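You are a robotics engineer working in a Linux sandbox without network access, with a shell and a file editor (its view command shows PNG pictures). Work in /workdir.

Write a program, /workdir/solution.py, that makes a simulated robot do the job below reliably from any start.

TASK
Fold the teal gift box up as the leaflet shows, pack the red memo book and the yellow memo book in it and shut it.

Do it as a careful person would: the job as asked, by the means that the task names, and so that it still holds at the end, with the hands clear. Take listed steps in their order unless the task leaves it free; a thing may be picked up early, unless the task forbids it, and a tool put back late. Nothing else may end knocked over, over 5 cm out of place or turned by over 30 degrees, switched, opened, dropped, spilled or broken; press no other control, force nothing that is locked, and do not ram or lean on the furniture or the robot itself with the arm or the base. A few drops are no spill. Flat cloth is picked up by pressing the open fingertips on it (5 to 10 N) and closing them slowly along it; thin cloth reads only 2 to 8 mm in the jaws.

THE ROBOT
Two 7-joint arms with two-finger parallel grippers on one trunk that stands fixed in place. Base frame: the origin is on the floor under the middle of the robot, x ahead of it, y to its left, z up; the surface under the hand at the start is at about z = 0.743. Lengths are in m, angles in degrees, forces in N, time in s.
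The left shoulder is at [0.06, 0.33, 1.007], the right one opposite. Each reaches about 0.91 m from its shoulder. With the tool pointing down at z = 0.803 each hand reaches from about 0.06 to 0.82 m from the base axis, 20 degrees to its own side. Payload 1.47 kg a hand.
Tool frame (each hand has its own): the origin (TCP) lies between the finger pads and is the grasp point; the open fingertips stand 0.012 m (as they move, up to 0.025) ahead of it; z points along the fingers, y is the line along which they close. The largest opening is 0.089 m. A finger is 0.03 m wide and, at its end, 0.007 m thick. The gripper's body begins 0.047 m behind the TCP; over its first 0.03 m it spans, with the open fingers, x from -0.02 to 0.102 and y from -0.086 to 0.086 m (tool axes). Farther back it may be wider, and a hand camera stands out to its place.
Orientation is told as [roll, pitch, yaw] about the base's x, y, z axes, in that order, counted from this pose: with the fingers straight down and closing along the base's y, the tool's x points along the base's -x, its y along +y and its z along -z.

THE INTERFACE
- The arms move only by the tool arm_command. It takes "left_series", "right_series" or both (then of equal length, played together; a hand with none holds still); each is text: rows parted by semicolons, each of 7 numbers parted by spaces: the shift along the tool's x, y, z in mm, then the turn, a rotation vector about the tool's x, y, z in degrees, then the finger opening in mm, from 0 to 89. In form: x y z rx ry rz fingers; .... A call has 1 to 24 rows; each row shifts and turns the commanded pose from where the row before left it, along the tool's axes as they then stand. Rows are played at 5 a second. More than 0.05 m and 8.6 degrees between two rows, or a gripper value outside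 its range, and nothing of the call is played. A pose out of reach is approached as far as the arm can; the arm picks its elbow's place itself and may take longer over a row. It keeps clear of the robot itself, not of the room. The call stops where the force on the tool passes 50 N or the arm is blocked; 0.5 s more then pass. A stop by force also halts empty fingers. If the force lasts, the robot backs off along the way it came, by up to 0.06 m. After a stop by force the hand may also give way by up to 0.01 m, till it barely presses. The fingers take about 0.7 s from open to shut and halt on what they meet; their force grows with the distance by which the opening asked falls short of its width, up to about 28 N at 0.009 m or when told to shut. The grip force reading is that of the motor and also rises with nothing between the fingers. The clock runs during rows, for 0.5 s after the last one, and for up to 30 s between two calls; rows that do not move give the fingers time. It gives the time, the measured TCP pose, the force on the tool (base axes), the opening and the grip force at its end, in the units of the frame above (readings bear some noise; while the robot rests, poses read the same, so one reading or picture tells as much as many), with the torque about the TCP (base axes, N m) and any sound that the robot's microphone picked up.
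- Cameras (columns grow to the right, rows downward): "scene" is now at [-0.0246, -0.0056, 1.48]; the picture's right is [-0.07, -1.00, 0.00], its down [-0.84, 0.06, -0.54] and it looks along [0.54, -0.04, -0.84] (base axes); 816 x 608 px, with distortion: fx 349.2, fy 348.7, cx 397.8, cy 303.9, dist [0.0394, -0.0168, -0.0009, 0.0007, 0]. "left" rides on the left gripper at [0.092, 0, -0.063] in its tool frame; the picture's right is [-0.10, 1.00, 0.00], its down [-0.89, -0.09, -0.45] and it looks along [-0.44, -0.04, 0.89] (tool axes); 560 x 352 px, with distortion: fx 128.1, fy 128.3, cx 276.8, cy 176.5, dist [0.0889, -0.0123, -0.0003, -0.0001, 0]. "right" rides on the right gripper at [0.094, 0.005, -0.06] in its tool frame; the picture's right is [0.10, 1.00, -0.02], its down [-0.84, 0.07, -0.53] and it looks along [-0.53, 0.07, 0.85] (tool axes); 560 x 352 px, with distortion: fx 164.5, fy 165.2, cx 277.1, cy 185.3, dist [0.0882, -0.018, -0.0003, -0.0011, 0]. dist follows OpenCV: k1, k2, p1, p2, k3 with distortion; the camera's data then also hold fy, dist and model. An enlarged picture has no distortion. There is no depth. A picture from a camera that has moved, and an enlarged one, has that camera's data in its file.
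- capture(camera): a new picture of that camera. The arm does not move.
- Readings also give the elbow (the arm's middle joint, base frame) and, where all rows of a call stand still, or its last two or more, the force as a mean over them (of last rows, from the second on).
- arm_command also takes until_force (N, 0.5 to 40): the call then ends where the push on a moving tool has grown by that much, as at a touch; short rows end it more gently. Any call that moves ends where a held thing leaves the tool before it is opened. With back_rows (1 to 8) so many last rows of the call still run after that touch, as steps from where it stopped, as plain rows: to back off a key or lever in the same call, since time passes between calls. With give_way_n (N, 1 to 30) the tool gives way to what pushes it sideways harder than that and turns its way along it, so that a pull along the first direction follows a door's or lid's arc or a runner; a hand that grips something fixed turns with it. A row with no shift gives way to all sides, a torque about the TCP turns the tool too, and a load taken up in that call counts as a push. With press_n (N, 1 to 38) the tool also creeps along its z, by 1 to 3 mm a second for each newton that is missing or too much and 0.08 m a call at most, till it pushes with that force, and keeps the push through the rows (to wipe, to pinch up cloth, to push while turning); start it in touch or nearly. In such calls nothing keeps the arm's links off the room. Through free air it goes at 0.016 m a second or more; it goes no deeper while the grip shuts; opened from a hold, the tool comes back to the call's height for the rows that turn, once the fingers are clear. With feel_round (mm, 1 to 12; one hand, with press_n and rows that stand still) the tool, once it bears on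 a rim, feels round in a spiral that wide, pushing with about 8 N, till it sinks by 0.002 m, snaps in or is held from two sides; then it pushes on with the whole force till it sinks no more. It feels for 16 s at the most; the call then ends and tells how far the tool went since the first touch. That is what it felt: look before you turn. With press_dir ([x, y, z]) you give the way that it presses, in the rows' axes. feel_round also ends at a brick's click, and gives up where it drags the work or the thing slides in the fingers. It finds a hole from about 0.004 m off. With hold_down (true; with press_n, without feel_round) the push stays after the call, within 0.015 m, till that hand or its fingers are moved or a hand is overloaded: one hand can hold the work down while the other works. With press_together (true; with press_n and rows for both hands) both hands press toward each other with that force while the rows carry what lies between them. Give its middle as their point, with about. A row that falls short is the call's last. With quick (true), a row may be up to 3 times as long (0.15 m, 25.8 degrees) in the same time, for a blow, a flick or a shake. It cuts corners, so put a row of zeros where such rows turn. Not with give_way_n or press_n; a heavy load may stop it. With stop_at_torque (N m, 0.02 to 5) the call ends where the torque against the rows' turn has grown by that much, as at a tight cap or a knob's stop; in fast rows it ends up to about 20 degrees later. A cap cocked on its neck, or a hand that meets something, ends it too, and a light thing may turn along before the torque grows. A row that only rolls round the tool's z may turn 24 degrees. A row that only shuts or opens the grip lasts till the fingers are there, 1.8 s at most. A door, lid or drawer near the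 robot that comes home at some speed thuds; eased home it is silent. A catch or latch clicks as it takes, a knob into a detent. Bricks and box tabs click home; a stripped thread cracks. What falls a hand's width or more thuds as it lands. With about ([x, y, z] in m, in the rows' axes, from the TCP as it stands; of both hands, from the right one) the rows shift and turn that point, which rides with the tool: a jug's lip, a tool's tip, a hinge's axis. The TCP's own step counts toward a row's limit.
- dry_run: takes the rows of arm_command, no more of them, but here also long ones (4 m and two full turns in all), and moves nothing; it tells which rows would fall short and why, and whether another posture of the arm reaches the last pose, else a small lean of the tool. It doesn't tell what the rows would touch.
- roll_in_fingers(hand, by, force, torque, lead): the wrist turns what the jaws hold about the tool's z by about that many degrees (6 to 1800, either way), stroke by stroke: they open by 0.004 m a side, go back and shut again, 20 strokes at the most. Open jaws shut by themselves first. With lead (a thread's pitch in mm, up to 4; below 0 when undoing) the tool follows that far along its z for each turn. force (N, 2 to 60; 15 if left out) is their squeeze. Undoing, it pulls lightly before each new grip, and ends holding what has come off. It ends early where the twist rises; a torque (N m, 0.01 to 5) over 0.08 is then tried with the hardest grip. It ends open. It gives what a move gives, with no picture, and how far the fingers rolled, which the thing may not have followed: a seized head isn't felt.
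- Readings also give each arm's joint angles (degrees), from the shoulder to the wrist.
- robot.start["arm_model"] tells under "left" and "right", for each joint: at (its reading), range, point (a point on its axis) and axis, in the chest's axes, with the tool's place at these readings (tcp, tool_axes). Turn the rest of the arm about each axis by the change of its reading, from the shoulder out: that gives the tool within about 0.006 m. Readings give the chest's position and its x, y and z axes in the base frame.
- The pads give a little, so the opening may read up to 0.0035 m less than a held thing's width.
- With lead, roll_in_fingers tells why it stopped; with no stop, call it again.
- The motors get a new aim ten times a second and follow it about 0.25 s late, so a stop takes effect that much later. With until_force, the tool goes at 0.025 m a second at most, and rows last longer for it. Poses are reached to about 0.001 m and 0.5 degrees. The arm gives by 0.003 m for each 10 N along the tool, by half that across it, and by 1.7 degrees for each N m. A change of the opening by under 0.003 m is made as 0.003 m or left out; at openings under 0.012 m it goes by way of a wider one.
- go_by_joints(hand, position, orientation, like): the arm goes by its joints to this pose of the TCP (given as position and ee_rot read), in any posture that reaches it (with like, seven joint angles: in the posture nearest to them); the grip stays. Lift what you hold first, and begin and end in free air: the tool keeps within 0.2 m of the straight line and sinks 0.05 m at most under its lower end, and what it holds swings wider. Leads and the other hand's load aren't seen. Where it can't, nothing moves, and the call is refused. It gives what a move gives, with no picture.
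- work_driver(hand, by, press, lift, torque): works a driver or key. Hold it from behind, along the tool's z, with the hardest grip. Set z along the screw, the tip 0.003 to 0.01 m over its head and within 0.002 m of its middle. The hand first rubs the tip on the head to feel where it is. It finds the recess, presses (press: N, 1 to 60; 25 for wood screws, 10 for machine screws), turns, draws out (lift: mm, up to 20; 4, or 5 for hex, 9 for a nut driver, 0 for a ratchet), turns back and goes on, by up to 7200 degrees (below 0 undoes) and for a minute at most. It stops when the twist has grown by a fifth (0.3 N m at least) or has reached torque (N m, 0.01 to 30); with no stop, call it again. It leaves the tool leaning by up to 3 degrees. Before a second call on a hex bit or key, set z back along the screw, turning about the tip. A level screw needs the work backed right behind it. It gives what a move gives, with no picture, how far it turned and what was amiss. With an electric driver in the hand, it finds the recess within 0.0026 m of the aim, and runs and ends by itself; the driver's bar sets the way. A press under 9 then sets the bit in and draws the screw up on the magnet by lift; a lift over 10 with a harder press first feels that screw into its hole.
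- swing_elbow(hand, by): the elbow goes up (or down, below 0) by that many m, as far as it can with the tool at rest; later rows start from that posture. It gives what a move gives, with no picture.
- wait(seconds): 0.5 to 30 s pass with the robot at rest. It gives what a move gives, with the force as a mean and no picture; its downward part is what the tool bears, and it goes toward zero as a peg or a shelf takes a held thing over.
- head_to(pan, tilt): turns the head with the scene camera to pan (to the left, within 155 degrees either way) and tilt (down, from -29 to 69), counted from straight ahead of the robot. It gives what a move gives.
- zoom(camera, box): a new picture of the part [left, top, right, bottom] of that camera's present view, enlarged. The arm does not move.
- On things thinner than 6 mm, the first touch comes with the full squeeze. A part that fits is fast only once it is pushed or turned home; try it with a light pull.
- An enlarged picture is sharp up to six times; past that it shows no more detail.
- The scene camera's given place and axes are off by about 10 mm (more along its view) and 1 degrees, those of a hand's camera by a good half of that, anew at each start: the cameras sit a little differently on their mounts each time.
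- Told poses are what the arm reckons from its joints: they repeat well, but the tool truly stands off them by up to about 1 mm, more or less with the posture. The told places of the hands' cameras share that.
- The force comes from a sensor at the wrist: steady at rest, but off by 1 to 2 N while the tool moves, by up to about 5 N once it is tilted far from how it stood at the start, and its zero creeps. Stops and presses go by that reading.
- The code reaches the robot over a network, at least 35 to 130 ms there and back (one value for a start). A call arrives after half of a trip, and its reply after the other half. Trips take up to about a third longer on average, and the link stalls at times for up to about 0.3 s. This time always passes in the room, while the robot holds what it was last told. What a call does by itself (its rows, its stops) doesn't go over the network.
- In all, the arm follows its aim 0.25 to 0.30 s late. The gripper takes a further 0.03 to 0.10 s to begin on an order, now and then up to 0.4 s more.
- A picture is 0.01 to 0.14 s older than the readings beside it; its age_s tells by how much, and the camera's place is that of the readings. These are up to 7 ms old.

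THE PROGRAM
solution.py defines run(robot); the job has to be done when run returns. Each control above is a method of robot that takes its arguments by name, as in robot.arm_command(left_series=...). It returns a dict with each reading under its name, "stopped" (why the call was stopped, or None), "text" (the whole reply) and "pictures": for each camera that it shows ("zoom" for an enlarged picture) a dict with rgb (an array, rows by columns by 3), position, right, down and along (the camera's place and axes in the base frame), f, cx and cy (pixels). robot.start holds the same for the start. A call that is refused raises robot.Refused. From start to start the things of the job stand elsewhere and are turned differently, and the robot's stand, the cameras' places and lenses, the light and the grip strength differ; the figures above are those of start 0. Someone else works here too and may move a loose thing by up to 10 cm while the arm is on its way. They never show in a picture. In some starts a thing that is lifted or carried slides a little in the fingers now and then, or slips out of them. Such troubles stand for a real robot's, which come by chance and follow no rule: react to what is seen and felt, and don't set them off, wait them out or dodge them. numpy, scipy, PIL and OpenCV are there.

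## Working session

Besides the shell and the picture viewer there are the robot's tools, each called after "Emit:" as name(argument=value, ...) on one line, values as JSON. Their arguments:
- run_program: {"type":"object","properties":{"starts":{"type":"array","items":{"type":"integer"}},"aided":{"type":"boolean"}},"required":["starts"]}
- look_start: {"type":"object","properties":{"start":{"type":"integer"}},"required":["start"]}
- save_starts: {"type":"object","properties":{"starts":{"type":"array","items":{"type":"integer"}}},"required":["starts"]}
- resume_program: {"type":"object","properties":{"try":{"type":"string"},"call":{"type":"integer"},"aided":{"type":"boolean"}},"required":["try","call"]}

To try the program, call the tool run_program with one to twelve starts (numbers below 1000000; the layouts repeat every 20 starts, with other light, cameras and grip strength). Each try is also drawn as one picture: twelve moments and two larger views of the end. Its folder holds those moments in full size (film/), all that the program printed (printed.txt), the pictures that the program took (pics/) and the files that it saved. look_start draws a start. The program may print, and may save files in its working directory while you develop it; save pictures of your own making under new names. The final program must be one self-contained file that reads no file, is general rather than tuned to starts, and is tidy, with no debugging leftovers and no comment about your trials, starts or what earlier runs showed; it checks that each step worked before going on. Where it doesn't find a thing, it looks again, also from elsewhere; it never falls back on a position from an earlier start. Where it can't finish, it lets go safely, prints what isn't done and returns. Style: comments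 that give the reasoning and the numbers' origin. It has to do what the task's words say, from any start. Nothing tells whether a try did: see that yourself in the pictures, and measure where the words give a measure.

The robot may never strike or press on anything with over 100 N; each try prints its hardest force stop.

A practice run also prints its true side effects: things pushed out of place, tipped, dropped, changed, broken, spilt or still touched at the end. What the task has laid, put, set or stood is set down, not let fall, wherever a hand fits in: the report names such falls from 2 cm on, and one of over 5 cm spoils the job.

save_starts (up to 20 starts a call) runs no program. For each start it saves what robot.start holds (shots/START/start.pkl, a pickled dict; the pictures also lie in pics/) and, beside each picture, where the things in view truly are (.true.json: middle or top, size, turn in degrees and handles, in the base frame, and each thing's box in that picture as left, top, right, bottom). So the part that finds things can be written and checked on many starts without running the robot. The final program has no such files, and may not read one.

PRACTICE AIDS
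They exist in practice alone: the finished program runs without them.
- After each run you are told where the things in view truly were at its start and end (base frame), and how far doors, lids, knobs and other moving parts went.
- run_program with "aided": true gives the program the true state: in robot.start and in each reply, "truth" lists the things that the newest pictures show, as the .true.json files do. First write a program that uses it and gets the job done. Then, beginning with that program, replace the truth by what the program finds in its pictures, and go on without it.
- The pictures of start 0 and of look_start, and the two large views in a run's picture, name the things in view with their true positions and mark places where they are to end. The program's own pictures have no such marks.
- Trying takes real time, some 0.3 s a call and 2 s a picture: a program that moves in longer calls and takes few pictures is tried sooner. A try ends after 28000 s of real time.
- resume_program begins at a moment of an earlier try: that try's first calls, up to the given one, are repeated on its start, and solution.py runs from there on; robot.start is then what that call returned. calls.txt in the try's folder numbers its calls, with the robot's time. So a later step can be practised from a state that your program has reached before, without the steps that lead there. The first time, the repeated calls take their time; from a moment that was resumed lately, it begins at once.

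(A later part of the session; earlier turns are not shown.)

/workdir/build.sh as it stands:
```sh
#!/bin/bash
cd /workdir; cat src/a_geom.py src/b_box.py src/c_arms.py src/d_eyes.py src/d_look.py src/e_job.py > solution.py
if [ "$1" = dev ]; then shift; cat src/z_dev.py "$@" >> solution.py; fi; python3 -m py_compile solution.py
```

View /workdir/pics/m.png

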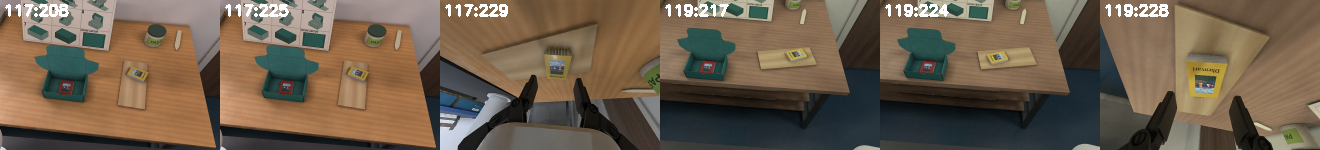

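```bash
cd /workdir; cat > solution.py <<'E'
def run(robot):
    s = robot.start
    print(s.get('stopped'), {k: v for k, v in s.items() if 'force' in k or 'position' in k or 'width' in k})
    print([l for l in s['text'].split('\n') if 'heard' in l])
E
```

```text
(no output)
```

Emit:
resume_program(try="080_start116", call=35, aided=true)

```text
start 116: the program ran to its end; ended at 68 s after 0 calls; force stops 1, the hardest at 50 N; side effects: gift box is still touched; picture: runs/081_start116/film.png
truly, at the start (base frame, m): teal gift box middle [0.362, 0.015, 0.744], turned -87.0 degrees; red memo book middle [0.327, -0.273, 0.761], turned 62.0 degrees; teal gift box inside top [0.366, 0.015, 0.745], turned -87.0 degrees; yellow memo book middle [0.445, -0.293, 0.761], turned 119.0 degrees; stock board middle [0.385, -0.271, 0.748], turned -102.0 degrees; teal gift box back wall middle [0.444, 0.019, 0.744], turned to -0.0 degrees (shut 90.0, open 0.0); teal gift box left outer wall middle [0.356, 0.124, 0.744], turned to -0.0 degrees (shut 90.0, open 0.0); teal gift box left back ear middle [0.437, 0.121, 0.744], turned to 0.0 degrees (shut 90.0, open 0.0); teal gift box front wall middle [0.28, 0.011, 0.744], turned to 0.0 degrees (shut 90.0, open 0.0); teal gift box right back ear middle [0.447, -0.083, 0.744], turned to 0.0 degrees (shut 90.0, open 0.0); teal gift box right outer wall middle [0.367, -0.094, 0.744], turned to -0.0 degrees (shut 90.0, open 0.0); teal gift box right inner wall middle [0.37, -0.155, 0.744], turned to 0.0 degrees (shut 90.0, open 0.0); teal gift box lid middle [0.524, 0.023, 0.744], turned to -0.0 degrees (shut 90.0, open 0.0); teal gift box left wall top middle [0.355, 0.155, 0.744], turned to 0.0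 degrees (shut 90.0, open 0.0); teal gift box left front ear middle [0.276, 0.113, 0.744], turned to -0.0 degrees (shut 90.0, open 0.0); teal gift box right wall top middle [0.369, -0.125, 0.744], turned to 0.0 degrees (shut 90.0, open 0.0)
truly, at the end (base frame, m): teal gift box middle [0.422, 0.104, 0.744], turned -93.0 degrees; red memo book middle [0.327, -0.273, 0.761], turned 62.0 degrees; teal gift box inside top [0.426, 0.104, 0.745], turned -93.0 degrees; yellow memo book middle [0.445, -0.293, 0.761], turned 119.0 degrees; teal gift box right outer wall middle [0.417, -0.006, 0.744], turned to 0.0 degrees (shut 90.0, open 0.0); teal gift box front wall middle [0.341, 0.108, 0.744], turned to 0.3 degrees (shut 90.0, open 0.0); teal gift box right wall top middle [0.415, -0.036, 0.744], turned to -0.1 degrees (shut 90.0, open 0.0); teal gift box right back ear middle [0.497, -0.002, 0.744], turned to 0.0 degrees (shut 90.0, open 0.0); teal gift box right front ear middle [0.337, 0.006, 0.744], turned to 0.0 degrees (shut 90.0, open 0.0); teal gift box right inner wall middle [0.414, -0.067, 0.744], turned to 0.1 degrees (shut 90.0, open 0.0); teal gift box back wall middle [0.504, 0.1, 0.744], turned to -0.0 degrees (shut 90.0, open 0.0); teal gift box left front ear middle [0.347, 0.209, 0.744], turned to 0.0 degrees (shut 90.0, open 0.0); teal gift box right lid wing middle [0.582, 0.002, 0.744], turned to 0.0 degrees (shut 90.0, open 0.0); teal gift box lid middle [0.585, 0.096, 0.744], turned to 0.0 degrees (shut 90.0, open 0.0); teal gift box left outer wall middle [0.428, 0.213, 0.744], turned to 0.0 degrees (shut 90.0, open 0.0); teal gift box left back ear middle [0.507, 0.202, 0.744], turned to 0.0 degrees (shut 90.0, open 0.0)
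truly, parts that move: teal gift box back wall turns from 90 (shut) to 0 (open) degrees: -0 at the start, -0 to -0 on the way, -0 at the end; teal gift box left outer wall turns from 90 (shut) to 0 (open) degrees: -0 at the start, -0 to -0 on the way, 0 at the end; teal gift box left back ear turns from 90 (shut) to 0 (open) degrees: 0 at the start, 0 to 0 on the way, 0 at the end; teal gift box front wall turns from 90 (shut) to 0 (open) degrees: 0 at the start, 0 to 0.3 on the way, 0.3 at the end; teal gift box right back ear turns from 90 (shut) to 0 (open) degrees: 0 at the start, 0 to 0 on the way, 0 at the end; teal gift box right outer wall turns from 90 (shut) to 0 (open) degrees: -0 at the start, -0 to -0 on the way, 0 at the end; teal gift box right inner wall turns from 90 (shut) to 0 (open) degrees: 0 at the start, 0 to 0.1 on the way, 0.1 at the end; teal gift box lid turns from 90 (shut) to 0 (open) degrees: -0 at the start, -0 to -0 on the way, 0 at the end
stopped in row 23 (left hand): the force on the tool passed its limit at 50 N (the readings are from after the stop); the commanded pose is now the measured one {'left_position': [0.2962, 0.0831, 0.7679], 'left_wrist_force': [-0.2, 0.0, 0.1], 'left_gripper_width': 0.0, 'left_finger_force': 20.8, 'right_position': [0.4222, 0.0246, 0.7707], 'right_wrist_force': [-0.9, -1.6, 3.6], 'right_gripper_width': 0.0, 'right_finger_force': 22.0, 'chest position': [-0.0, -0.0004, 1.0071]}
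[]
```

Emit:
resume_program(try="080_start117", call=216, aided=true)

```text
start 117: the program ran to its end; ended at 550 s after 0 calls; force stops 0; side effects: none; picture: runs/082_start117/film.png
truly, at the start (base frame, m): teal gift box middle [0.339, 0.141, 0.746], turned -95.0 degrees; red memo book middle [0.393, -0.153, 0.761], turned 126.0 degrees; teal gift box inside top [0.343, 0.14, 0.747], turned -95.0 degrees; yellow memo book middle [0.498, -0.172, 0.761], turned -24.0 degrees; stock board middle [0.452, -0.16, 0.749], turned 84.0 degrees; teal gift box right inner wall middle [0.324, -0.029, 0.746], turned to 0.0 degrees (shut 90.0, open 0.0); teal gift box right wall top middle [0.327, 0.001, 0.746], turned to 0.0 degrees (shut 90.0, open 0.0); teal gift box right back ear middle [0.41, 0.032, 0.746], turned to 0.0 degrees (shut 90.0, open 0.0); teal gift box right lid wing middle [0.494, 0.033, 0.746], turned to 0.0 degrees (shut 90.0, open 0.0); teal gift box right outer wall middle [0.329, 0.031, 0.746], turned to -0.0 degrees (shut 90.0, open 0.0); teal gift box left lid wing middle [0.51, 0.22, 0.746], turned to 0.0 degrees (shut 90.0, open 0.0); teal gift box left back ear middle [0.427, 0.235, 0.746], turned to 0.0 degrees (shut 90.0, open 0.0); teal gift box back wall middle [0.42, 0.134, 0.746], turned to -0.0 degrees (shut 90.0, open 0.0); teal gift box lid middle [0.501, 0.127, 0.746], turned to -0.0 degrees (shut 90.0, open 0.0); teal gift box tuck flap middle [0.578, 0.12, 0.746], turned to -0.0 degrees (shut 90.0, open 0.0); teal gift box left outer wall middle [0.348, 0.25, 0.746], turned to -0.0 degrees (shut 90.0, open 0.0)
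truly, at the end (base frame, m): teal gift box middle [0.393, 0.12, 0.746], turned -93.0 degrees; red memo book middle [0.396, 0.12, 0.754], turned -93.0 degrees; teal gift box inside top [0.397, 0.12, 0.747], turned -93.0 degrees; yellow memo book middle [0.5, -0.173, 0.761], turned -23.0 degrees; stock board middle [0.452, -0.16, 0.749], turned 84.0 degrees; teal gift box right lid wing middle [0.443, 0.023, 0.857], turned to 0.2 degrees (shut 90.0, open 0.0); teal gift box left lid wing middle [0.453, 0.21, 0.857], turned to 1.4 degrees (shut 90.0, open 0.0); teal gift box right back ear middle [0.419, 0.04, 0.773], turned to 89.5 degrees (shut 90.0, open 0.0); teal gift box left wall top middle [0.397, 0.199, 0.803], turned to 89.2 degrees (shut 90.0, open 0.0); teal gift box right wall top middle [0.389, 0.041, 0.803], turned to 92.3 degrees (shut 90.0, open 0.0); teal gift box right outer wall middle [0.389, 0.039, 0.774], turned to 89.6 degrees (shut 90.0, open 0.0); teal gift box right inner wall middle [0.389, 0.044, 0.775], turned to 88.0 degrees (shut 90.0, open 0.0); teal gift box left outer wall middle [0.397, 0.201, 0.774], turned to 89.5 degrees (shut 90.0, open 0.0); teal gift box left front ear middle [0.367, 0.2, 0.773], turned to 89.5 degrees (shut 90.0, open 0.0); teal gift box left inner wall middle [0.397, 0.196, 0.775], turned to 90.0 degrees (shut 90.0, open 0.0); teal gift box left back ear middle [0.428, 0.197, 0.773], turned to 89.5 degrees (shut 90.0, open 0.0)
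truly, parts that move: teal gift box right inner wall turns from 90 (shut) to 0 (open) degrees: 0 at the start, -1.4 to 96.7 on the way, 88 at the end; teal gift box right wall top turns from 90 (shut) to 0 (open) degrees: 0 at the start, -1.4 to 103.9 on the way, 92.3 at the end; teal gift box right back ear turns from 90 (shut) to 0 (open) degrees: 0 at the start, -0.8 to 137.4 on the way, 89.5 at the end; teal gift box right lid wing turns from 90 (shut) to 0 (open) degrees: 0 at the start, 0 to 0.2 on the way, 0.2 at the end; teal gift box right outer wall turns from 90 (shut) to 0 (open) degrees: -0 at the start, -2.1 to 90.7 on the way, 89.6 at the end; teal gift box left lid wing turns from 90 (shut) to 0 (open) degrees: 0 at the start, 0 to 2.7 on the way, 1.4 at the end; teal gift box left back ear turns from 90 (shut) to 0 (open) degrees: 0 at the start, -0.1 to 136.9 on the way, 89.5 at the end; teal gift box back wall turns from 90 (shut) to 0 (open) degrees: -0 at the start, -0 to 142.1 on the way, 89.3 at the end
None {'left_position': [0.3925, 0.4062, 0.9026], 'left_wrist_force': [-0.2, 1.1, -0.6], 'left_gripper_width': 0.0, 'left_finger_force': 20.3, 'right_position': [0.5026, -0.1633, 0.8101], 'right_wrist_force': [-0.1, -0.1, -0.2], 'right_gripper_width': 0.0524, 'right_finger_force': 0.0, 'chest position': [0.0001, -0.0001, 1.007]}
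[]
```

```bash
cd /workdir && ./build.sh && cmp solution.py solution_080.py && echo restored
```

```text
restored
```

```bash
cd /workdir; cmp solution.py solution_080.py && echo same
```

```text
same
```

Emit:
run_program(starts=[121,122,123,124,126,127,129,133,52116,73405,900011,31337], aided=false)

```text
start 121: the program ran to its end; ended at 704 s after 272 calls; force stops 0; side effects: none; picture: runs/083_start121/film.png
truly, at the start (base frame, m): teal gift box middle [0.309, 0.206, 0.748], turned -83.0 degrees; red memo book middle [0.508, -0.054, 0.763], turned -58.0 degrees; teal gift box inside top [0.313, 0.206, 0.749], turned -83.0 degrees; yellow memo book middle [0.513, -0.189, 0.763], turned 14.0 degrees; stock board middle [0.498, -0.135, 0.751], turned 0.0 degrees; teal gift box lid middle [0.47, 0.225, 0.748], turned to -0.0 degrees (shut 90.0, open 0.0); teal gift box left lid wing middle [0.461, 0.318, 0.748], turned to 0.0 degrees (shut 90.0, open 0.0); teal gift box tuck flap middle [0.547, 0.234, 0.748], turned to -0.0 degrees (shut 90.0, open 0.0); teal gift box back wall middle [0.39, 0.216, 0.748], turned to -0.0 degrees (shut 90.0, open 0.0); teal gift box left back ear middle [0.376, 0.316, 0.748], turned to 0.0 degrees (shut 90.0, open 0.0); teal gift box right lid wing middle [0.483, 0.132, 0.748], turned to 0.0 degrees (shut 90.0, open 0.0); teal gift box right back ear middle [0.4, 0.114, 0.748], turned to 0.0 degrees (shut 90.0, open 0.0); teal gift box right inner wall middle [0.329, 0.036, 0.748], turned to 0.0 degrees (shut 90.0, open 0.0); teal gift box left outer wall middle [0.296, 0.315, 0.748], turned to -0.0 degrees (shut 90.0, open 0.0); teal gift box right wall top middle [0.325, 0.067, 0.748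], turned to 0.0 degrees (shut 90.0, open 0.0); teal gift box left wall top middle [0.292, 0.345, 0.748], turned to 0.0 degrees (shut 90.0, open 0.0)
truly, at the end (base frame, m): teal gift box middle [0.394, 0.207, 0.748], turned -86.0 degrees; red memo book middle [0.396, 0.207, 0.756], turned 94.0 degrees; teal gift box inside top [0.398, 0.207, 0.749], turned -86.0 degrees; yellow memo book middle [0.396, 0.207, 0.772], turned 93.0 degrees; stock board middle [0.498, -0.135, 0.751], turned 0.0 degrees; teal gift box right wall top middle [0.399, 0.128, 0.805], turned to 91.3 degrees (shut 90.0, open 0.0); teal gift box right outer wall middle [0.399, 0.126, 0.776], turned to 89.6 degrees (shut 90.0, open 0.0); teal gift box right front ear middle [0.369, 0.126, 0.775], turned to 89.5 degrees (shut 90.0, open 0.0); teal gift box right inner wall middle [0.399, 0.131, 0.777], turned to 88.7 degrees (shut 90.0, open 0.0); teal gift box left wall top middle [0.39, 0.285, 0.805], turned to 89.7 degrees (shut 90.0, open 0.0); teal gift box right back ear middle [0.429, 0.13, 0.774], turned to 89.5 degrees (shut 90.0, open 0.0); teal gift box right lid wing middle [0.398, 0.139, 0.782], turned to 102.4 degrees (shut 90.0, open 0.0); teal gift box left outer wall middle [0.389, 0.288, 0.776], turned to 89.5 degrees (shut 90.0, open 0.0); teal gift box left front ear middle [0.359, 0.283, 0.775], turned to 89.5 degrees (shut 90.0, open 0.0); teal gift box left inner wall middle [0.39, 0.283, 0.777], turned to 89.6 degrees (shut 90.0, open 0.0); teal gift box left back ear middle [0.419, 0.287, 0.774], turned to 89.5 degrees (shut 90.0, open 0.0)
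truly, parts that move: teal gift box lid turns from 90 (shut) to 0 (open) degrees: -0 at the start, -7.6 to 91.5 on the way, 91.5 at the end; teal gift box left lid wing turns from 90 (shut) to 0 (open) degrees: 0 at the start, -1.8 to 167.9 on the way, 99.6 at the end; teal gift box tuck flap turns from 90 (shut) to 0 (open) degrees: -0 at the start, -0 to 114.1 on the way, 88.1 at the end; teal gift box back wall turns from 90 (shut) to 0 (open) degrees: -0 at the start, -0 to 142.2 on the way, 91 at the end; teal gift box left back ear turns from 90 (shut) to 0 (open) degrees: 0 at the start, 0 to 137.3 on the way, 89.5 at the end; teal gift box right lid wing turns from 90 (shut) to 0 (open) degrees: 0 at the start, 0 to 172 on the way, 102.4 at the end; teal gift box right back ear turns from 90 (shut) to 0 (open) degrees: 0 at the start, -0.8 to 134.7 on the way, 89.5 at the end; teal gift box right inner wall turns from 90 (shut) to 0 (open) degrees: 0 at the start, -1.4 to 97.5 on the way, 88.7 at the end

start 122: the program ran to its end; ended at 713 s after 269 calls; force stops 0; side effects: none; picture: runs/083_start122/film.png
truly, at the start (base frame, m): teal gift box middle [0.392, 0.168, 0.75], turned -69.0 degrees; red memo book middle [0.506, -0.087, 0.766], turned 103.0 degrees; teal gift box inside top [0.396, 0.169, 0.751], turned -69.0 degrees; yellow memo book middle [0.635, -0.146, 0.766], turned 3.0 degrees; teal gift box left outer wall middle [0.354, 0.27, 0.75], turned to -0.0 degrees (shut 90.0, open 0.0); teal gift box left back ear middle [0.432, 0.292, 0.75], turned to 0.0 degrees (shut 90.0, open 0.0); teal gift box left wall top middle [0.343, 0.299, 0.75], turned to 0.0 degrees (shut 90.0, open 0.0); teal gift box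 left inner wall middle [0.332, 0.328, 0.75], turned to 0.0 degrees (shut 90.0, open 0.0); teal gift box back wall middle [0.469, 0.197, 0.75], turned to -0.0 degrees (shut 90.0, open 0.0); teal gift box left front ear middle [0.281, 0.235, 0.75], turned to -0.0 degrees (shut 90.0, open 0.0); teal gift box front wall middle [0.316, 0.139, 0.75], turned to 0.0 degrees (shut 90.0, open 0.0); teal gift box left lid wing middle [0.513, 0.314, 0.75], turned to 0.0 degrees (shut 90.0, open 0.0); teal gift box lid middle [0.545, 0.225, 0.75], turned to -0.0 degrees (shut 90.0, open 0.0); teal gift box right back ear middle [0.503, 0.101, 0.75], turned to 0.0 degrees (shut 90.0, open 0.0); teal gift box right outer wall middle [0.431, 0.065, 0.75], turned to -0.0 degrees (shut 90.0, open 0.0); teal gift box right front ear middle [0.353, 0.044, 0.75], turned to -0.0 degrees (shut 90.0, open 0.0)
truly, at the end (base frame, m): teal gift box middle [0.416, 0.182, 0.75], turned -88.0 degrees; red memo book middle [0.42, 0.183, 0.76], turned -88.0 degrees; teal gift box inside top [0.42, 0.182, 0.751], turned -88.0 degrees; yellow memo book middle [0.417, 0.183, 0.776], turned 92.0 degrees; teal gift box right wall top middle [0.419, 0.103, 0.807], turned to 91.4 degrees (shut 90.0, open 0.0); stock board middle [0.572, -0.124, 0.754], turned 63.0 degrees; teal gift box right outer wall middle [0.419, 0.101, 0.779], turned to 89.6 degrees (shut 90.0, open 0.0); teal gift box right inner wall middle [0.419, 0.106, 0.779], turned to 88.5 degrees (shut 90.0, open 0.0); teal gift box right front ear middle [0.389, 0.102, 0.777], turned to 89.5 degrees (shut 90.0, open 0.0); teal gift box right back ear middle [0.449, 0.105, 0.777], turned to 89.5 degrees (shut 90.0, open 0.0); teal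 gift box left wall top middle [0.413, 0.261, 0.807], turned to 93.7 degrees (shut 90.0, open 0.0); teal gift box right lid wing middle [0.418, 0.114, 0.784], turned to 102.5 degrees (shut 90.0, open 0.0); teal gift box left outer wall middle [0.413, 0.263, 0.779], turned to 89.5 degrees (shut 90.0, open 0.0); teal gift box left front ear middle [0.383, 0.26, 0.777], turned to 89.5 degrees (shut 90.0, open 0.0); teal gift box left inner wall middle [0.413, 0.258, 0.779], turned to 85.6 degrees (shut 90.0, open 0.0); teal gift box left back ear middle [0.443, 0.262, 0.777], turned to 89.5 degrees (shut 90.0, open 0.0)
truly, parts that move: teal gift box left outer wall turns from 90 (shut) to 0 (open) degrees: -0 at the start, -2.1 to 93.8 on the way, 89.5 at the end; teal gift box left back ear turns from 90 (shut) to 0 (open) degrees: 0 at the start, 0 to 135.5 on the way, 89.5 at the end; teal gift box left wall top turns from 90 (shut) to 0 (open) degrees: 0 at the start, -0.5 to 95.3 on the way, 93.7 at the end; teal gift box left inner wall turns from 90 (shut) to 0 (open) degrees: 0 at the start, 0 to 100.7 on the way, 85.6 at the end; teal gift box back wall turns from 90 (shut) to 0 (open) degrees: -0 at the start, -0 to 142.3 on the way, 90.1 at the end; teal gift box left front ear turns from 90 (shut) to 0 (open) degrees: -0 at the start, -8.8 to 144.9 on the way, 89.5 at the end; teal gift box front wall turns from 90 (shut) to 0 (open) degrees: 0 at the start, -58 to 145.3 on the way, 89.4 at the end; teal gift box left lid wing turns from 90 (shut) to 0 (open) degrees: 0 at the start, -2.6 to 171.8 on the way, 102 at the end

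start 123: the program ran to its end; ended at 697 s after 267 calls; force stops 0; side effects: none; picture: runs/083_start123/film.png
truly, at the start (base frame, m): teal gift box middle [0.475, 0.161, 0.732], turned -106.0 degrees; red memo book middle [0.613, -0.11, 0.747], turned -164.0 degrees; teal gift box inside top [0.479, 0.16, 0.733], turned -106.0 degrees; yellow memo book middle [0.483, -0.144, 0.747], turned -7.0 degrees; teal gift box left front ear middle [0.426, 0.281, 0.732], turned to -0.0 degrees (shut 90.0, open 0.0); teal gift box left outer wall middle [0.505, 0.266, 0.732], turned to -0.0 degrees (shut 90.0, open 0.0); teal gift box left wall top middle [0.514, 0.295, 0.732], turned to 0.0 degrees (shut 90.0, open 0.0); teal gift box front wall middle [0.396, 0.183, 0.732], turned to 0.0 degrees (shut 90.0, open 0.0); teal gift box left inner wall middle [0.522, 0.325, 0.732], turned to 0.0 degrees (shut 90.0, open 0.0); teal gift box left back ear middle [0.58, 0.236, 0.732], turned to 0.0 degrees (shut 90.0, open 0.0); stock board middle [0.543, -0.136, 0.735], turned -71.0 degrees; teal gift box right inner wall middle [0.427, -0.003, 0.732], turned to 0.0 degrees (shut 90.0, open 0.0); teal gift box back wall middle [0.554, 0.138, 0.732], turned to -0.0 degrees (shut 90.0, open 0.0); teal gift box right front ear middle [0.369, 0.085, 0.732], turned to -0.0 degrees (shut 90.0, open 0.0); teal gift box right wall top middle [0.436, 0.026, 0.732], turned to 0.0 degrees (shut 90.0, open 0.0); teal gift box right outer wall middle [0.444, 0.055, 0.732], turned to -0.0 degrees (shut 90.0, open 0.0)
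truly, at the end (base frame, m): teal gift box middle [0.425, 0.128, 0.732], turned -94.0 degrees; red memo book middle [0.429, 0.128, 0.741], turned -94.0 degrees; teal gift box inside top [0.429, 0.128, 0.733], turned -94.0 degrees; yellow memo book middle [0.427, 0.129, 0.756], turned 86.0 degrees; stock board middle [0.543, -0.136, 0.735], turned -71.0 degrees; teal gift box right wall top middle [0.42, 0.05, 0.789], turned to 91.5 degrees (shut 90.0, open 0.0); teal gift box right outer wall middle [0.42, 0.047, 0.761], turned to 89.6 degrees (shut 90.0, open 0.0); teal gift box right front ear middle [0.39, 0.052, 0.759], turned to 89.5 degrees (shut 90.0, open 0.0); teal gift box right inner wall middle [0.42, 0.052, 0.761], turned to 88.4 degrees (shut 90.0, open 0.0); teal gift box right back ear middle [0.45, 0.048, 0.759], turned to 89.5 degrees (shut 90.0, open 0.0); teal gift box right lid wing middle [0.42, 0.061, 0.766], turned to 102.4 degrees (shut 90.0, open 0.0); teal gift box left wall top middle [0.43, 0.207, 0.789], turned to 93.2 degrees (shut 90.0, open 0.0); teal gift box left outer wall middle [0.43, 0.209, 0.761], turned to 89.5 degrees (shut 90.0, open 0.0); teal gift box left front ear middle [0.4, 0.209, 0.759], turned to 89.5 degrees (shut 90.0, open 0.0); teal gift box left inner wall middle [0.43, 0.204, 0.761], turned to 86.1 degrees (shut 90.0, open 0.0); teal gift box left back ear middle [0.46, 0.205, 0.759], turned to 89.5 degrees (shut 90.0, open 0.0)
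truly, parts that move: teal gift box left front ear turns from 90 (shut) to 0 (open) degrees: -0 at the start, -11.3 to 142.3 on the way, 89.5 at the end; teal gift box left outer wall turns from 90 (shut) to 0 (open) degrees: -0 at the start, -2 to 93.4 on the way, 89.5 at the end; teal gift box left wall top turns from 90 (shut) to 0 (open) degrees: 0 at the start, -0.4 to 94 on the way, 93.2 at the end; teal gift box front wall turns from 90 (shut) to 0 (open) degrees: 0 at the start, -57.8 to 146.5 on the way, 89.4 at the end; teal gift box left inner wall turns from 90 (shut) to 0 (open) degrees: 0 at the start, 0 to 100.9 on the way, 86.1 at the end; teal gift box left back ear turns from 90 (shut) to 0 (open) degrees: 0 at the start, 0 to 137.7 on the way, 89.5 at the end; teal gift box right inner wall turns from 90 (shut) to 0 (open) degrees: 0 at the start, -1.3 to 97 on the way, 88.4 at the end; teal gift box back wall turns from 90 (shut) to 0 (open) degrees: -0 at the start, -0 to 142.2 on the way, 89.8 at the end

start 124: the program ran to its end; ended at 713 s after 270 calls; force stops 0; side effects: none; picture: runs/083_start124/film.png
truly, at the start (base frame, m): teal gift box middle [0.353, 0.274, 0.747], turned -71.0 degrees; red memo book middle [0.455, 0.006, 0.763], turned -43.0 degrees; teal gift box inside top [0.357, 0.275, 0.748], turned -71.0 degrees; yellow memo book middle [0.508, -0.121, 0.763], turned -162.0 degrees; stock board middle [0.49, -0.072, 0.75], turned -155.0 degrees; teal gift box left lid wing middle [0.479, 0.415, 0.747], turned to 0.0 degrees (shut 90.0, open 0.0); teal gift box left back ear middle [0.397, 0.396, 0.747], turned to 0.0 degrees (shut 90.0, open 0.0); teal gift box lid middle [0.508, 0.326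, 0.747], turned to -0.0 degrees (shut 90.0, open 0.0); teal gift box back wall middle [0.431, 0.3, 0.747], turned to -0.0 degrees (shut 90.0, open 0.0); teal gift box tuck flap middle [0.581, 0.35, 0.747], turned to -0.0 degrees (shut 90.0, open 0.0); teal gift box right inner wall middle [0.408, 0.112, 0.747], turned to 0.0 degrees (shut 90.0, open 0.0); teal gift box left outer wall middle [0.318, 0.377, 0.747], turned to -0.0 degrees (shut 90.0, open 0.0); teal gift box left wall top middle [0.309, 0.407, 0.747], turned to 0.0 degrees (shut 90.0, open 0.0); teal gift box right lid wing middle [0.539, 0.237, 0.747], turned to 0.0 degrees (shut 90.0, open 0.0); teal gift box right wall top middle [0.398, 0.141, 0.747], turned to 0.0 degrees (shut 90.0, open 0.0); teal gift box left inner wall middle [0.299, 0.435, 0.747], turned to 0.0 degrees (shut 90.0, open 0.0)
truly, at the end (base frame, m): teal gift box middle [0.392, 0.283, 0.747], turned -88.0 degrees; red memo book middle [0.392, 0.284, 0.757], turned 92.0 degrees; teal gift box inside top [0.396, 0.284, 0.748], turned -88.0 degrees; yellow memo book middle [0.394, 0.284, 0.774], turned -87.0 degrees; stock board middle [0.49, -0.072, 0.75], turned -155.0 degrees; teal gift box right wall top middle [0.395, 0.205, 0.804], turned to 90.0 degrees (shut 90.0, open 0.0); teal gift box right outer wall middle [0.395, 0.203, 0.776], turned to 89.5 degrees (shut 90.0, open 0.0); teal gift box left wall top middle [0.389, 0.362, 0.804], turned to 88.6 degrees (shut 90.0, open 0.0); teal gift box right front ear middle [0.365, 0.204, 0.774], turned to 89.5 degrees (shut 90.0, open 0.0); teal gift box right inner wall middle [0.395, 0.207, 0.776], turned to 89.9 degrees (shut 90.0, open 0.0); teal gift box right back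 ear middle [0.425, 0.206, 0.774], turned to 89.5 degrees (shut 90.0, open 0.0); teal gift box right lid wing middle [0.395, 0.216, 0.781], turned to 102.4 degrees (shut 90.0, open 0.0); teal gift box left outer wall middle [0.388, 0.364, 0.776], turned to 89.5 degrees (shut 90.0, open 0.0); teal gift box left front ear middle [0.358, 0.361, 0.774], turned to 89.5 degrees (shut 90.0, open 0.0); teal gift box left inner wall middle [0.389, 0.359, 0.776], turned to 90.6 degrees (shut 90.0, open 0.0); teal gift box left back ear middle [0.418, 0.363, 0.774], turned to 89.5 degrees (shut 90.0, open 0.0)
truly, parts that move: teal gift box left lid wing turns from 90 (shut) to 0 (open) degrees: 0 at the start, -1.8 to 172 on the way, 102.3 at the end; teal gift box left back ear turns from 90 (shut) to 0 (open) degrees: 0 at the start, -4.4 to 134.7 on the way, 89.5 at the end; teal gift box lid turns from 90 (shut) to 0 (open) degrees: -0 at the start, -7.7 to 91.5 on the way, 91.4 at the end; teal gift box back wall turns from 90 (shut) to 0 (open) degrees: -0 at the start, -0 to 142.3 on the way, 90.6 at the end; teal gift box tuck flap turns from 90 (shut) to 0 (open) degrees: -0 at the start, -0 to 114 on the way, 88.1 at the end; teal gift box right inner wall turns from 90 (shut) to 0 (open) degrees: 0 at the start, -1.3 to 96.8 on the way, 89.9 at the end; teal gift box left outer wall turns from 90 (shut) to 0 (open) degrees: -0 at the start, -2 to 96.2 on the way, 89.5 at the end; teal gift box left wall top turns from 90 (shut) to 0 (open) degrees: 0 at the start, -0.5 to 90.2 on the way, 88.6 at the end

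start 126: the program ran to its end; ended at 732 s after 293 calls; force stops 0; side effects: none; picture: runs/083_start126/film.png
truly, at the start (base frame, m): teal gift box middle [0.433, 0.198, 0.747], turned -86.0 degrees; red memo book middle [0.479, -0.238, 0.763], turned 101.0 degrees; teal gift box inside top [0.437, 0.199, 0.748], turned -86.0 degrees; yellow memo book middle [0.382, -0.175, 0.763], turned -91.0 degrees; stock board middle [0.427, -0.209, 0.751], turned -126.0 degrees; teal gift box right inner wall middle [0.444, 0.028, 0.747], turned to 0.0 degrees (shut 90.0, open 0.0); teal gift box right wall top middle [0.442, 0.059, 0.747], turned to 0.0 degrees (shut 90.0, open 0.0); teal gift box front wall middle [0.351, 0.193, 0.747], turned to 0.0 degrees (shut 90.0, open 0.0); teal gift box left front ear middle [0.346, 0.295, 0.747], turned to -0.0 degrees (shut 90.0, open 0.0); teal gift box left outer wall middle [0.426, 0.308, 0.747], turned to -0.0 degrees (shut 90.0, open 0.0); teal gift box left wall top middle [0.423, 0.338, 0.747], turned to 0.0 degrees (shut 90.0, open 0.0); teal gift box right outer wall middle [0.44, 0.089, 0.747], turned to -0.0 degrees (shut 90.0, open 0.0); teal gift box back wall middle [0.515, 0.204, 0.747], turned to -0.0 degrees (shut 90.0, open 0.0); teal gift box left inner wall middle [0.421, 0.369, 0.747], turned to 0.0 degrees (shut 90.0, open 0.0); teal gift box left back ear middle [0.506, 0.305, 0.747], turned to 0.0 degrees (shut 90.0, open 0.0); teal gift box right front ear middle [0.359, 0.092, 0.747], turned to -0.0 degrees (shut 90.0, open 0.0)
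truly, at the end (base frame, m): teal gift box middle [0.428, 0.177, 0.747], turned -91.0 degrees; red memo book middle [0.431, 0.178, 0.756], turned -91.0 degrees; teal gift box inside top [0.432, 0.177, 0.748], turned -91.0 degrees; yellow memo book middle [0.43, 0.178, 0.772], turned -92.0 degrees; stock board middle [0.427, -0.206, 0.751], turned -126.0 degrees; teal gift box right wall top middle [0.427, 0.099, 0.804], turned to 91.5 degrees (shut 90.0, open 0.0); teal gift box left wall top middle [0.429, 0.256, 0.804], turned to 93.4 degrees (shut 90.0, open 0.0); teal gift box right outer wall middle [0.427, 0.096, 0.776], turned to 89.6 degrees (shut 90.0, open 0.0); teal gift box right front ear middle [0.396, 0.099, 0.775], turned to 89.5 degrees (shut 90.0, open 0.0); teal gift box right inner wall middle [0.427, 0.101, 0.776], turned to 88.4 degrees (shut 90.0, open 0.0); teal gift box left outer wall middle [0.429, 0.258, 0.776], turned to 89.5 degrees (shut 90.0, open 0.0); teal gift box right back ear middle [0.457, 0.098, 0.774], turned to 89.5 degrees (shut 90.0, open 0.0); teal gift box right lid wing middle [0.427, 0.109, 0.782], turned to 102.4 degrees (shut 90.0, open 0.0); teal gift box left front ear middle [0.398, 0.256, 0.775], turned to 89.5 degrees (shut 90.0, open 0.0); teal gift box left inner wall middle [0.429, 0.253, 0.776], turned to 85.9 degrees (shut 90.0, open 0.0); teal gift box left back ear middle [0.458, 0.256, 0.774], turned to 89.5 degrees (shut 90.0, open 0.0)
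truly, parts that move: teal gift box right inner wall turns from 90 (shut) to 0 (open) degrees: 0 at the start, -1.1 to 96.7 on the way, 88.4 at the end; teal gift box right wall top turns from 90 (shut) to 0 (open) degrees: 0 at the start, -1 to 103.9 on the way, 91.5 at the end; teal gift box front wall turns from 90 (shut) to 0 (open) degrees: 0 at the start, -57.6 to 146.2 on the way, 89.4 at the end; teal gift box left front ear turns from 90 (shut) to 0 (open) degrees: -0 at the start, -10.6 to 143.2 on the way, 89.5 at the end; teal gift box left outer wall turns from 90 (shut) to 0 (open) degrees: -0 at the start, -2.1 to 93.2 on the way, 89.5 at the end; teal gift box left wall top turns from 90 (shut) to 0 (open) degrees: 0 at the start, -0.5 to 94.7 on the way, 93.4 at the end; teal gift box right outer wall turns from 90 (shut) to 0 (open) degrees: -0 at the start, -2.3 to 90.5 on the way, 89.6 at the end; teal gift box back wall turns from 90 (shut) to 0 (open) degrees: -0 at the start, -0 to 142.3 on the way, 90 at the end

start 127: the program ran to its end; ended at 716 s after 266 calls; force stops 0; side effects: none; picture: runs/083_start127/film.png
truly, at the start (base frame, m): teal gift box middle [0.333, 0.116, 0.738], turned -68.0 degrees; red memo book middle [0.459, -0.314, 0.754], turned 124.0 degrees; teal gift box inside top [0.337, 0.117, 0.739], turned -68.0 degrees; yellow memo book middle [0.483, -0.194, 0.754], turned 145.0 degrees; teal gift box tuck flap middle [0.557, 0.204, 0.738], turned to -0.0 degrees (shut 90.0, open 0.0); gift box leaflet middle [0.783, 0.125, 0.87], turned -88.0 degrees; teal gift box lid middle [0.484, 0.175, 0.738], turned to -0.0 degrees (shut 90.0, open 0.0); teal gift box left lid wing middle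 [0.451, 0.263, 0.738], turned to 0.0 degrees (shut 90.0, open 0.0); stock board middle [0.479, -0.255, 0.741], turned -17.0 degrees; teal gift box right lid wing middle [0.52, 0.089, 0.738], turned to 0.0 degrees (shut 90.0, open 0.0); teal gift box right inner wall middle [0.395, -0.043, 0.738], turned to 0.0 degrees (shut 90.0, open 0.0); teal gift box back wall middle [0.409, 0.146, 0.738], turned to -0.0 degrees (shut 90.0, open 0.0); teal gift box right wall top middle [0.384, -0.015, 0.738], turned to 0.0 degrees (shut 90.0, open 0.0); teal gift box left back ear middle [0.37, 0.24, 0.738], turned to 0.0 degrees (shut 90.0, open 0.0); teal gift box right outer wall middle [0.373, 0.014, 0.738], turned to -0.0 degrees (shut 90.0, open 0.0); teal gift box right back ear middle [0.445, 0.05, 0.738], turned to 0.0 degrees (shut 90.0, open 0.0)
truly, at the end (base frame, m): teal gift box middle [0.392, 0.11, 0.738], turned -90.0 degrees; yellow memo book middle [0.394, 0.111, 0.764], turned -90.0 degrees; stock board middle [0.479, -0.255, 0.741], turned -17.0 degrees; teal gift box right wall top middle [0.392, 0.032, 0.795], turned to 92.6 degrees (shut 90.0, open 0.0); teal gift box right outer wall middle [0.392, 0.029, 0.767], turned to 89.6 degrees (shut 90.0, open 0.0); teal gift box right front ear middle [0.361, 0.032, 0.765], turned to 89.5 degrees (shut 90.0, open 0.0); teal gift box right inner wall middle [0.392, 0.034, 0.767], turned to 87.3 degrees (shut 90.0, open 0.0); teal gift box left wall top middle [0.392, 0.189, 0.795], turned to 94.6 degrees (shut 90.0, open 0.0); teal gift box right back ear middle [0.421, 0.032, 0.764], turned to 89.5 degrees (shut 90.0, open 0.0); teal gift box right lid wing middle [0.391, 0.043, 0.772], turned to 102.5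 degrees (shut 90.0, open 0.0); teal gift box left outer wall middle [0.392, 0.191, 0.767], turned to 89.6 degrees (shut 90.0, open 0.0); teal gift box left front ear middle [0.361, 0.189, 0.765], turned to 89.5 degrees (shut 90.0, open 0.0); teal gift box left inner wall middle [0.392, 0.186, 0.767], turned to 84.7 degrees (shut 90.0, open 0.0); teal gift box left back ear middle [0.421, 0.189, 0.764], turned to 89.5 degrees (shut 90.0, open 0.0); teal gift box left lid wing middle [0.391, 0.178, 0.772], turned to 102.4 degrees (shut 90.0, open 0.0); teal gift box lid middle [0.392, 0.11, 0.793], turned to 91.4 degrees (shut 90.0, open 0.0)
truly, parts that move: teal gift box tuck flap turns from 90 (shut) to 0 (open) degrees: -0 at the start, -0 to 114 on the way, 88 at the end; teal gift box lid turns from 90 (shut) to 0 (open) degrees: -0 at the start, -8.7 to 91.5 on the way, 91.4 at the end; teal gift box left lid wing turns from 90 (shut) to 0 (open) degrees: 0 at the start, -2 to 172 on the way, 102.4 at the end; teal gift box right lid wing turns from 90 (shut) to 0 (open) degrees: 0 at the start, 0 to 172 on the way, 102.5 at the end; teal gift box right inner wall turns from 90 (shut) to 0 (open) degrees: 0 at the start, -1.4 to 96.3 on the way, 87.3 at the end; teal gift box back wall turns from 90 (shut) to 0 (open) degrees: -0 at the start, -0 to 142.2 on the way, 90.6 at the end; teal gift box right wall top turns from 90 (shut) to 0 (open) degrees: 0 at the start, -1.4 to 104 on the way, 92.6 at the end; teal gift box left back ear turns from 90 (shut) to 0 (open) degrees: 0 at the start, 0 to 136.9 on the way, 89.5 at the end

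start 129: the program ran to its end; ended at 742 s after 293 calls; force stops 0; side effects: none; picture: runs/083_start129/film.png
truly, at the start (base frame, m): teal gift box middle [0.334, 0.043, 0.747], turned -64.0 degrees; red memo book middle [0.399, -0.222, 0.765], turned 66.0 degrees; teal gift box inside top [0.337, 0.045, 0.748], turned -64.0 degrees; yellow memo book middle [0.489, -0.316, 0.764], turned -19.0 degrees; stock board middle [0.429, -0.273, 0.752], turned -136.0 degrees; bone folder middle [0.724, -0.345, 0.749], turned -47.0 degrees; teal gift box back wall middle [0.407, 0.08, 0.747], turned to -0.1 degrees (shut 90.0, open 0.0); teal gift box right back ear middle [0.451, -0.013, 0.747], turned to -0.0 degrees (shut 90.0, open 0.0); teal gift box right outer wall middle [0.382, -0.055, 0.747], turned to 0.0 degrees (shut 90.0, open 0.0); teal gift box lid middle [0.48, 0.115, 0.747], turned to 0.0 degrees (shut 90.0, open 0.0); teal gift box right wall top middle [0.396, -0.083, 0.747], turned to -0.0 degrees (shut 90.0, open 0.0); teal gift box left back ear middle [0.361, 0.17, 0.747], turned to -0.0 degrees (shut 90.0, open 0.0); teal gift box right inner wall middle [0.409, -0.11, 0.747], turned to -0.0 degrees (shut 90.0, open 0.0); teal gift box front wall middle [0.26, 0.007, 0.747], turned to 0.0 degrees (shut 90.0, open 0.0); teal gift box right lid wing middle [0.523, 0.032, 0.747], turned to -0.0 degrees (shut 90.0, open 0.0); teal gift box left outer wall middle [0.285, 0.142, 0.747], turned to -0.0 degrees (shut 90.0, open 0.0)
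truly, at the end (base frame, m): teal gift box middle [0.395, 0.109, 0.747], turned -93.0 degrees; red memo book middle [0.398, 0.109, 0.756], turned 86.0 degrees; teal gift box inside top [0.399, 0.109, 0.748], turned -93.0 degrees; yellow memo book middle [0.396, 0.108, 0.771], turned 86.0 degrees; stock board middle [0.429, -0.273, 0.751], turned -136.0 degrees; teal gift box right wall top middle [0.392, 0.031, 0.804], turned to 90.1 degrees (shut 90.0, open 0.0); teal gift box right outer wall middle [0.391, 0.028, 0.776], turned to 89.5 degrees (shut 90.0, open 0.0); teal gift box right inner wall middle [0.392, 0.033, 0.776], turned to 89.9 degrees (shut 90.0, open 0.0); teal gift box right front ear middle [0.361, 0.032, 0.774], turned to 89.5 degrees (shut 90.0, open 0.0); teal gift box right back ear middle [0.421, 0.029, 0.774], turned to 89.5 degrees (shut 90.0, open 0.0); teal gift box left wall top middle [0.399, 0.188, 0.804], turned to 95.3 degrees (shut 90.0, open 0.0); teal gift box right lid wing middle [0.392, 0.041, 0.781], turned to 102.4 degrees (shut 90.0, open 0.0); teal gift box left outer wall middle [0.399, 0.19, 0.776], turned to 89.6 degrees (shut 90.0, open 0.0); teal gift box left front ear middle [0.368, 0.189, 0.774], turned to 89.5 degrees (shut 90.0, open 0.0); teal gift box left inner wall middle [0.399, 0.185, 0.776], turned to 84.6 degrees (shut 90.0, open 0.0); teal gift box left back ear middle [0.428, 0.186, 0.774], turned to 89.5 degrees (shut 90.0, open 0.0)
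truly, parts that move: teal gift box back wall turns from 90 (shut) to 0 (open) degrees: -0.1 at the start, -0.1 to 142.6 on the way, 89.8 at the end; teal gift box right back ear turns from 90 (shut) to 0 (open) degrees: -0 at the start, -0.8 to 138.2 on the way, 89.5 at the end; teal gift box right outer wall turns from 90 (shut) to 0 (open) degrees: 0 at the start, -4.6 to 90.5 on the way, 89.5 at the end; teal gift box lid turns from 90 (shut) to 0 (open) degrees: 0 at the start, -8.8 to 91.5 on the way, 91.5 at the end; teal gift box right wall top turns from 90 (shut) to 0 (open) degrees: -0 at the start, -1.3 to 103.9 on the way, 90.1 at the end; teal gift box left back ear turns from 90 (shut) to 0 (open) degrees: -0 at the start, -0 to 140.5 on the way, 89.5 at the end; teal gift box right inner wall turns from 90 (shut) to 0 (open) degrees: -0 at the start, -1.3 to 96.2 on the way, 89.9 at the end; teal gift box front wall turns from 90 (shut) to 0 (open) degrees: 0 at the start, -58.2 to 146.6 on the way, 89.4 at the end

start 133: the program ran to its end; ended at 721 s after 271 calls; force stops 0; side effects: none; picture: runs/083_start133/film.png
truly, at the start (base frame, m): teal gift box middle [0.393, 0.277, 0.735], turned -106.0 degrees; red memo book middle [0.566, -0.011, 0.752], turned 123.0 degrees; teal gift box inside top [0.397, 0.276, 0.736], turned -106.0 degrees; yellow memo book middle [0.582, -0.122, 0.752], turned -67.0 degrees; teal gift box left inner wall middle [0.441, 0.441, 0.735], turned to 0.0 degrees (shut 90.0, open 0.0); teal gift box left wall top middle [0.433, 0.411, 0.735], turned to 0.0 degrees (shut 90.0, open 0.0); teal gift box left outer wall middle [0.424, 0.382, 0.735], turned to -0.0 degrees (shut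 90.0, open 0.0); teal gift box left back ear middle [0.499, 0.352, 0.735], turned to 0.0 degrees (shut 90.0, open 0.0); stock board middle [0.579, -0.045, 0.739], turned 8.0 degrees; teal gift box left front ear middle [0.345, 0.397, 0.735], turned to -0.0 degrees (shut 90.0, open 0.0); teal gift box left lid wing middle [0.577, 0.321, 0.735], turned to 0.0 degrees (shut 90.0, open 0.0); teal gift box right lid wing middle [0.525, 0.141, 0.735], turned to 0.0 degrees (shut 90.0, open 0.0); teal gift box back wall middle [0.472, 0.254, 0.735], turned to -0.0 degrees (shut 90.0, open 0.0); teal gift box right back ear middle [0.442, 0.157, 0.735], turned to 0.0 degrees (shut 90.0, open 0.0); teal gift box front wall middle [0.315, 0.3, 0.735], turned to 0.0 degrees (shut 90.0, open 0.0); teal gift box right inner wall middle [0.345, 0.113, 0.735], turned to 0.0 degrees (shut 90.0, open 0.0)
truly, at the end (base frame, m): teal gift box middle [0.406, 0.229, 0.735], turned -86.0 degrees; red memo book middle [0.41, 0.23, 0.744], turned -86.0 degrees; teal gift box inside top [0.41, 0.23, 0.736], turned -86.0 degrees; yellow memo book middle [0.409, 0.23, 0.761], turned 94.0 degrees; teal gift box right wall top middle [0.412, 0.151, 0.792], turned to 90.5 degrees (shut 90.0, open 0.0); stock board middle [0.579, -0.045, 0.739], turned 8.0 degrees; teal gift box right outer wall middle [0.412, 0.148, 0.764], turned to 89.6 degrees (shut 90.0, open 0.0); teal gift box right inner wall middle [0.412, 0.153, 0.764], turned to 89.4 degrees (shut 90.0, open 0.0); teal gift box right front ear middle [0.382, 0.149, 0.762], turned to 89.5 degrees (shut 90.0, open 0.0); teal gift box right back ear middle [0.442, 0.153, 0.761], turned to 89.5 degrees (shut 90.0, open 0.0); teal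 gift box right lid wing middle [0.411, 0.161, 0.769], turned to 102.5 degrees (shut 90.0, open 0.0); teal gift box left wall top middle [0.401, 0.308, 0.792], turned to 88.0 degrees (shut 90.0, open 0.0); teal gift box left outer wall middle [0.401, 0.31, 0.764], turned to 89.5 degrees (shut 90.0, open 0.0); teal gift box left front ear middle [0.37, 0.305, 0.762], turned to 89.5 degrees (shut 90.0, open 0.0); teal gift box left inner wall middle [0.401, 0.305, 0.764], turned to 91.2 degrees (shut 90.0, open 0.0); teal gift box left back ear middle [0.43, 0.31, 0.761], turned to 89.5 degrees (shut 90.0, open 0.0)
truly, parts that move: teal gift box left inner wall turns from 90 (shut) to 0 (open) degrees: 0 at the start, 0 to 104.4 on the way, 91.2 at the end; teal gift box left wall top turns from 90 (shut) to 0 (open) degrees: 0 at the start, -0.4 to 88.1 on the way, 88 at the end; teal gift box left outer wall turns from 90 (shut) to 0 (open) degrees: -0 at the start, -1.7 to 93.4 on the way, 89.5 at the end; teal gift box left back ear turns from 90 (shut) to 0 (open) degrees: 0 at the start, -0.1 to 135.7 on the way, 89.5 at the end; teal gift box left front ear turns from 90 (shut) to 0 (open) degrees: -0 at the start, -11.2 to 140.9 on the way, 89.5 at the end; teal gift box left lid wing turns from 90 (shut) to 0 (open) degrees: 0 at the start, -2.3 to 170.6 on the way, 101.4 at the end; teal gift box right lid wing turns from 90 (shut) to 0 (open) degrees: 0 at the start, 0 to 172 on the way, 102.5 at the end; teal gift box back wall turns from 90 (shut) to 0 (open) degrees: -0 at the start, -0 to 141.9 on the way, 89.9 at the end

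start 52116: the program ran to its end; ended at 708 s after 267 calls; force stops 0; side effects: none; picture: runs/083_start52116/film.png
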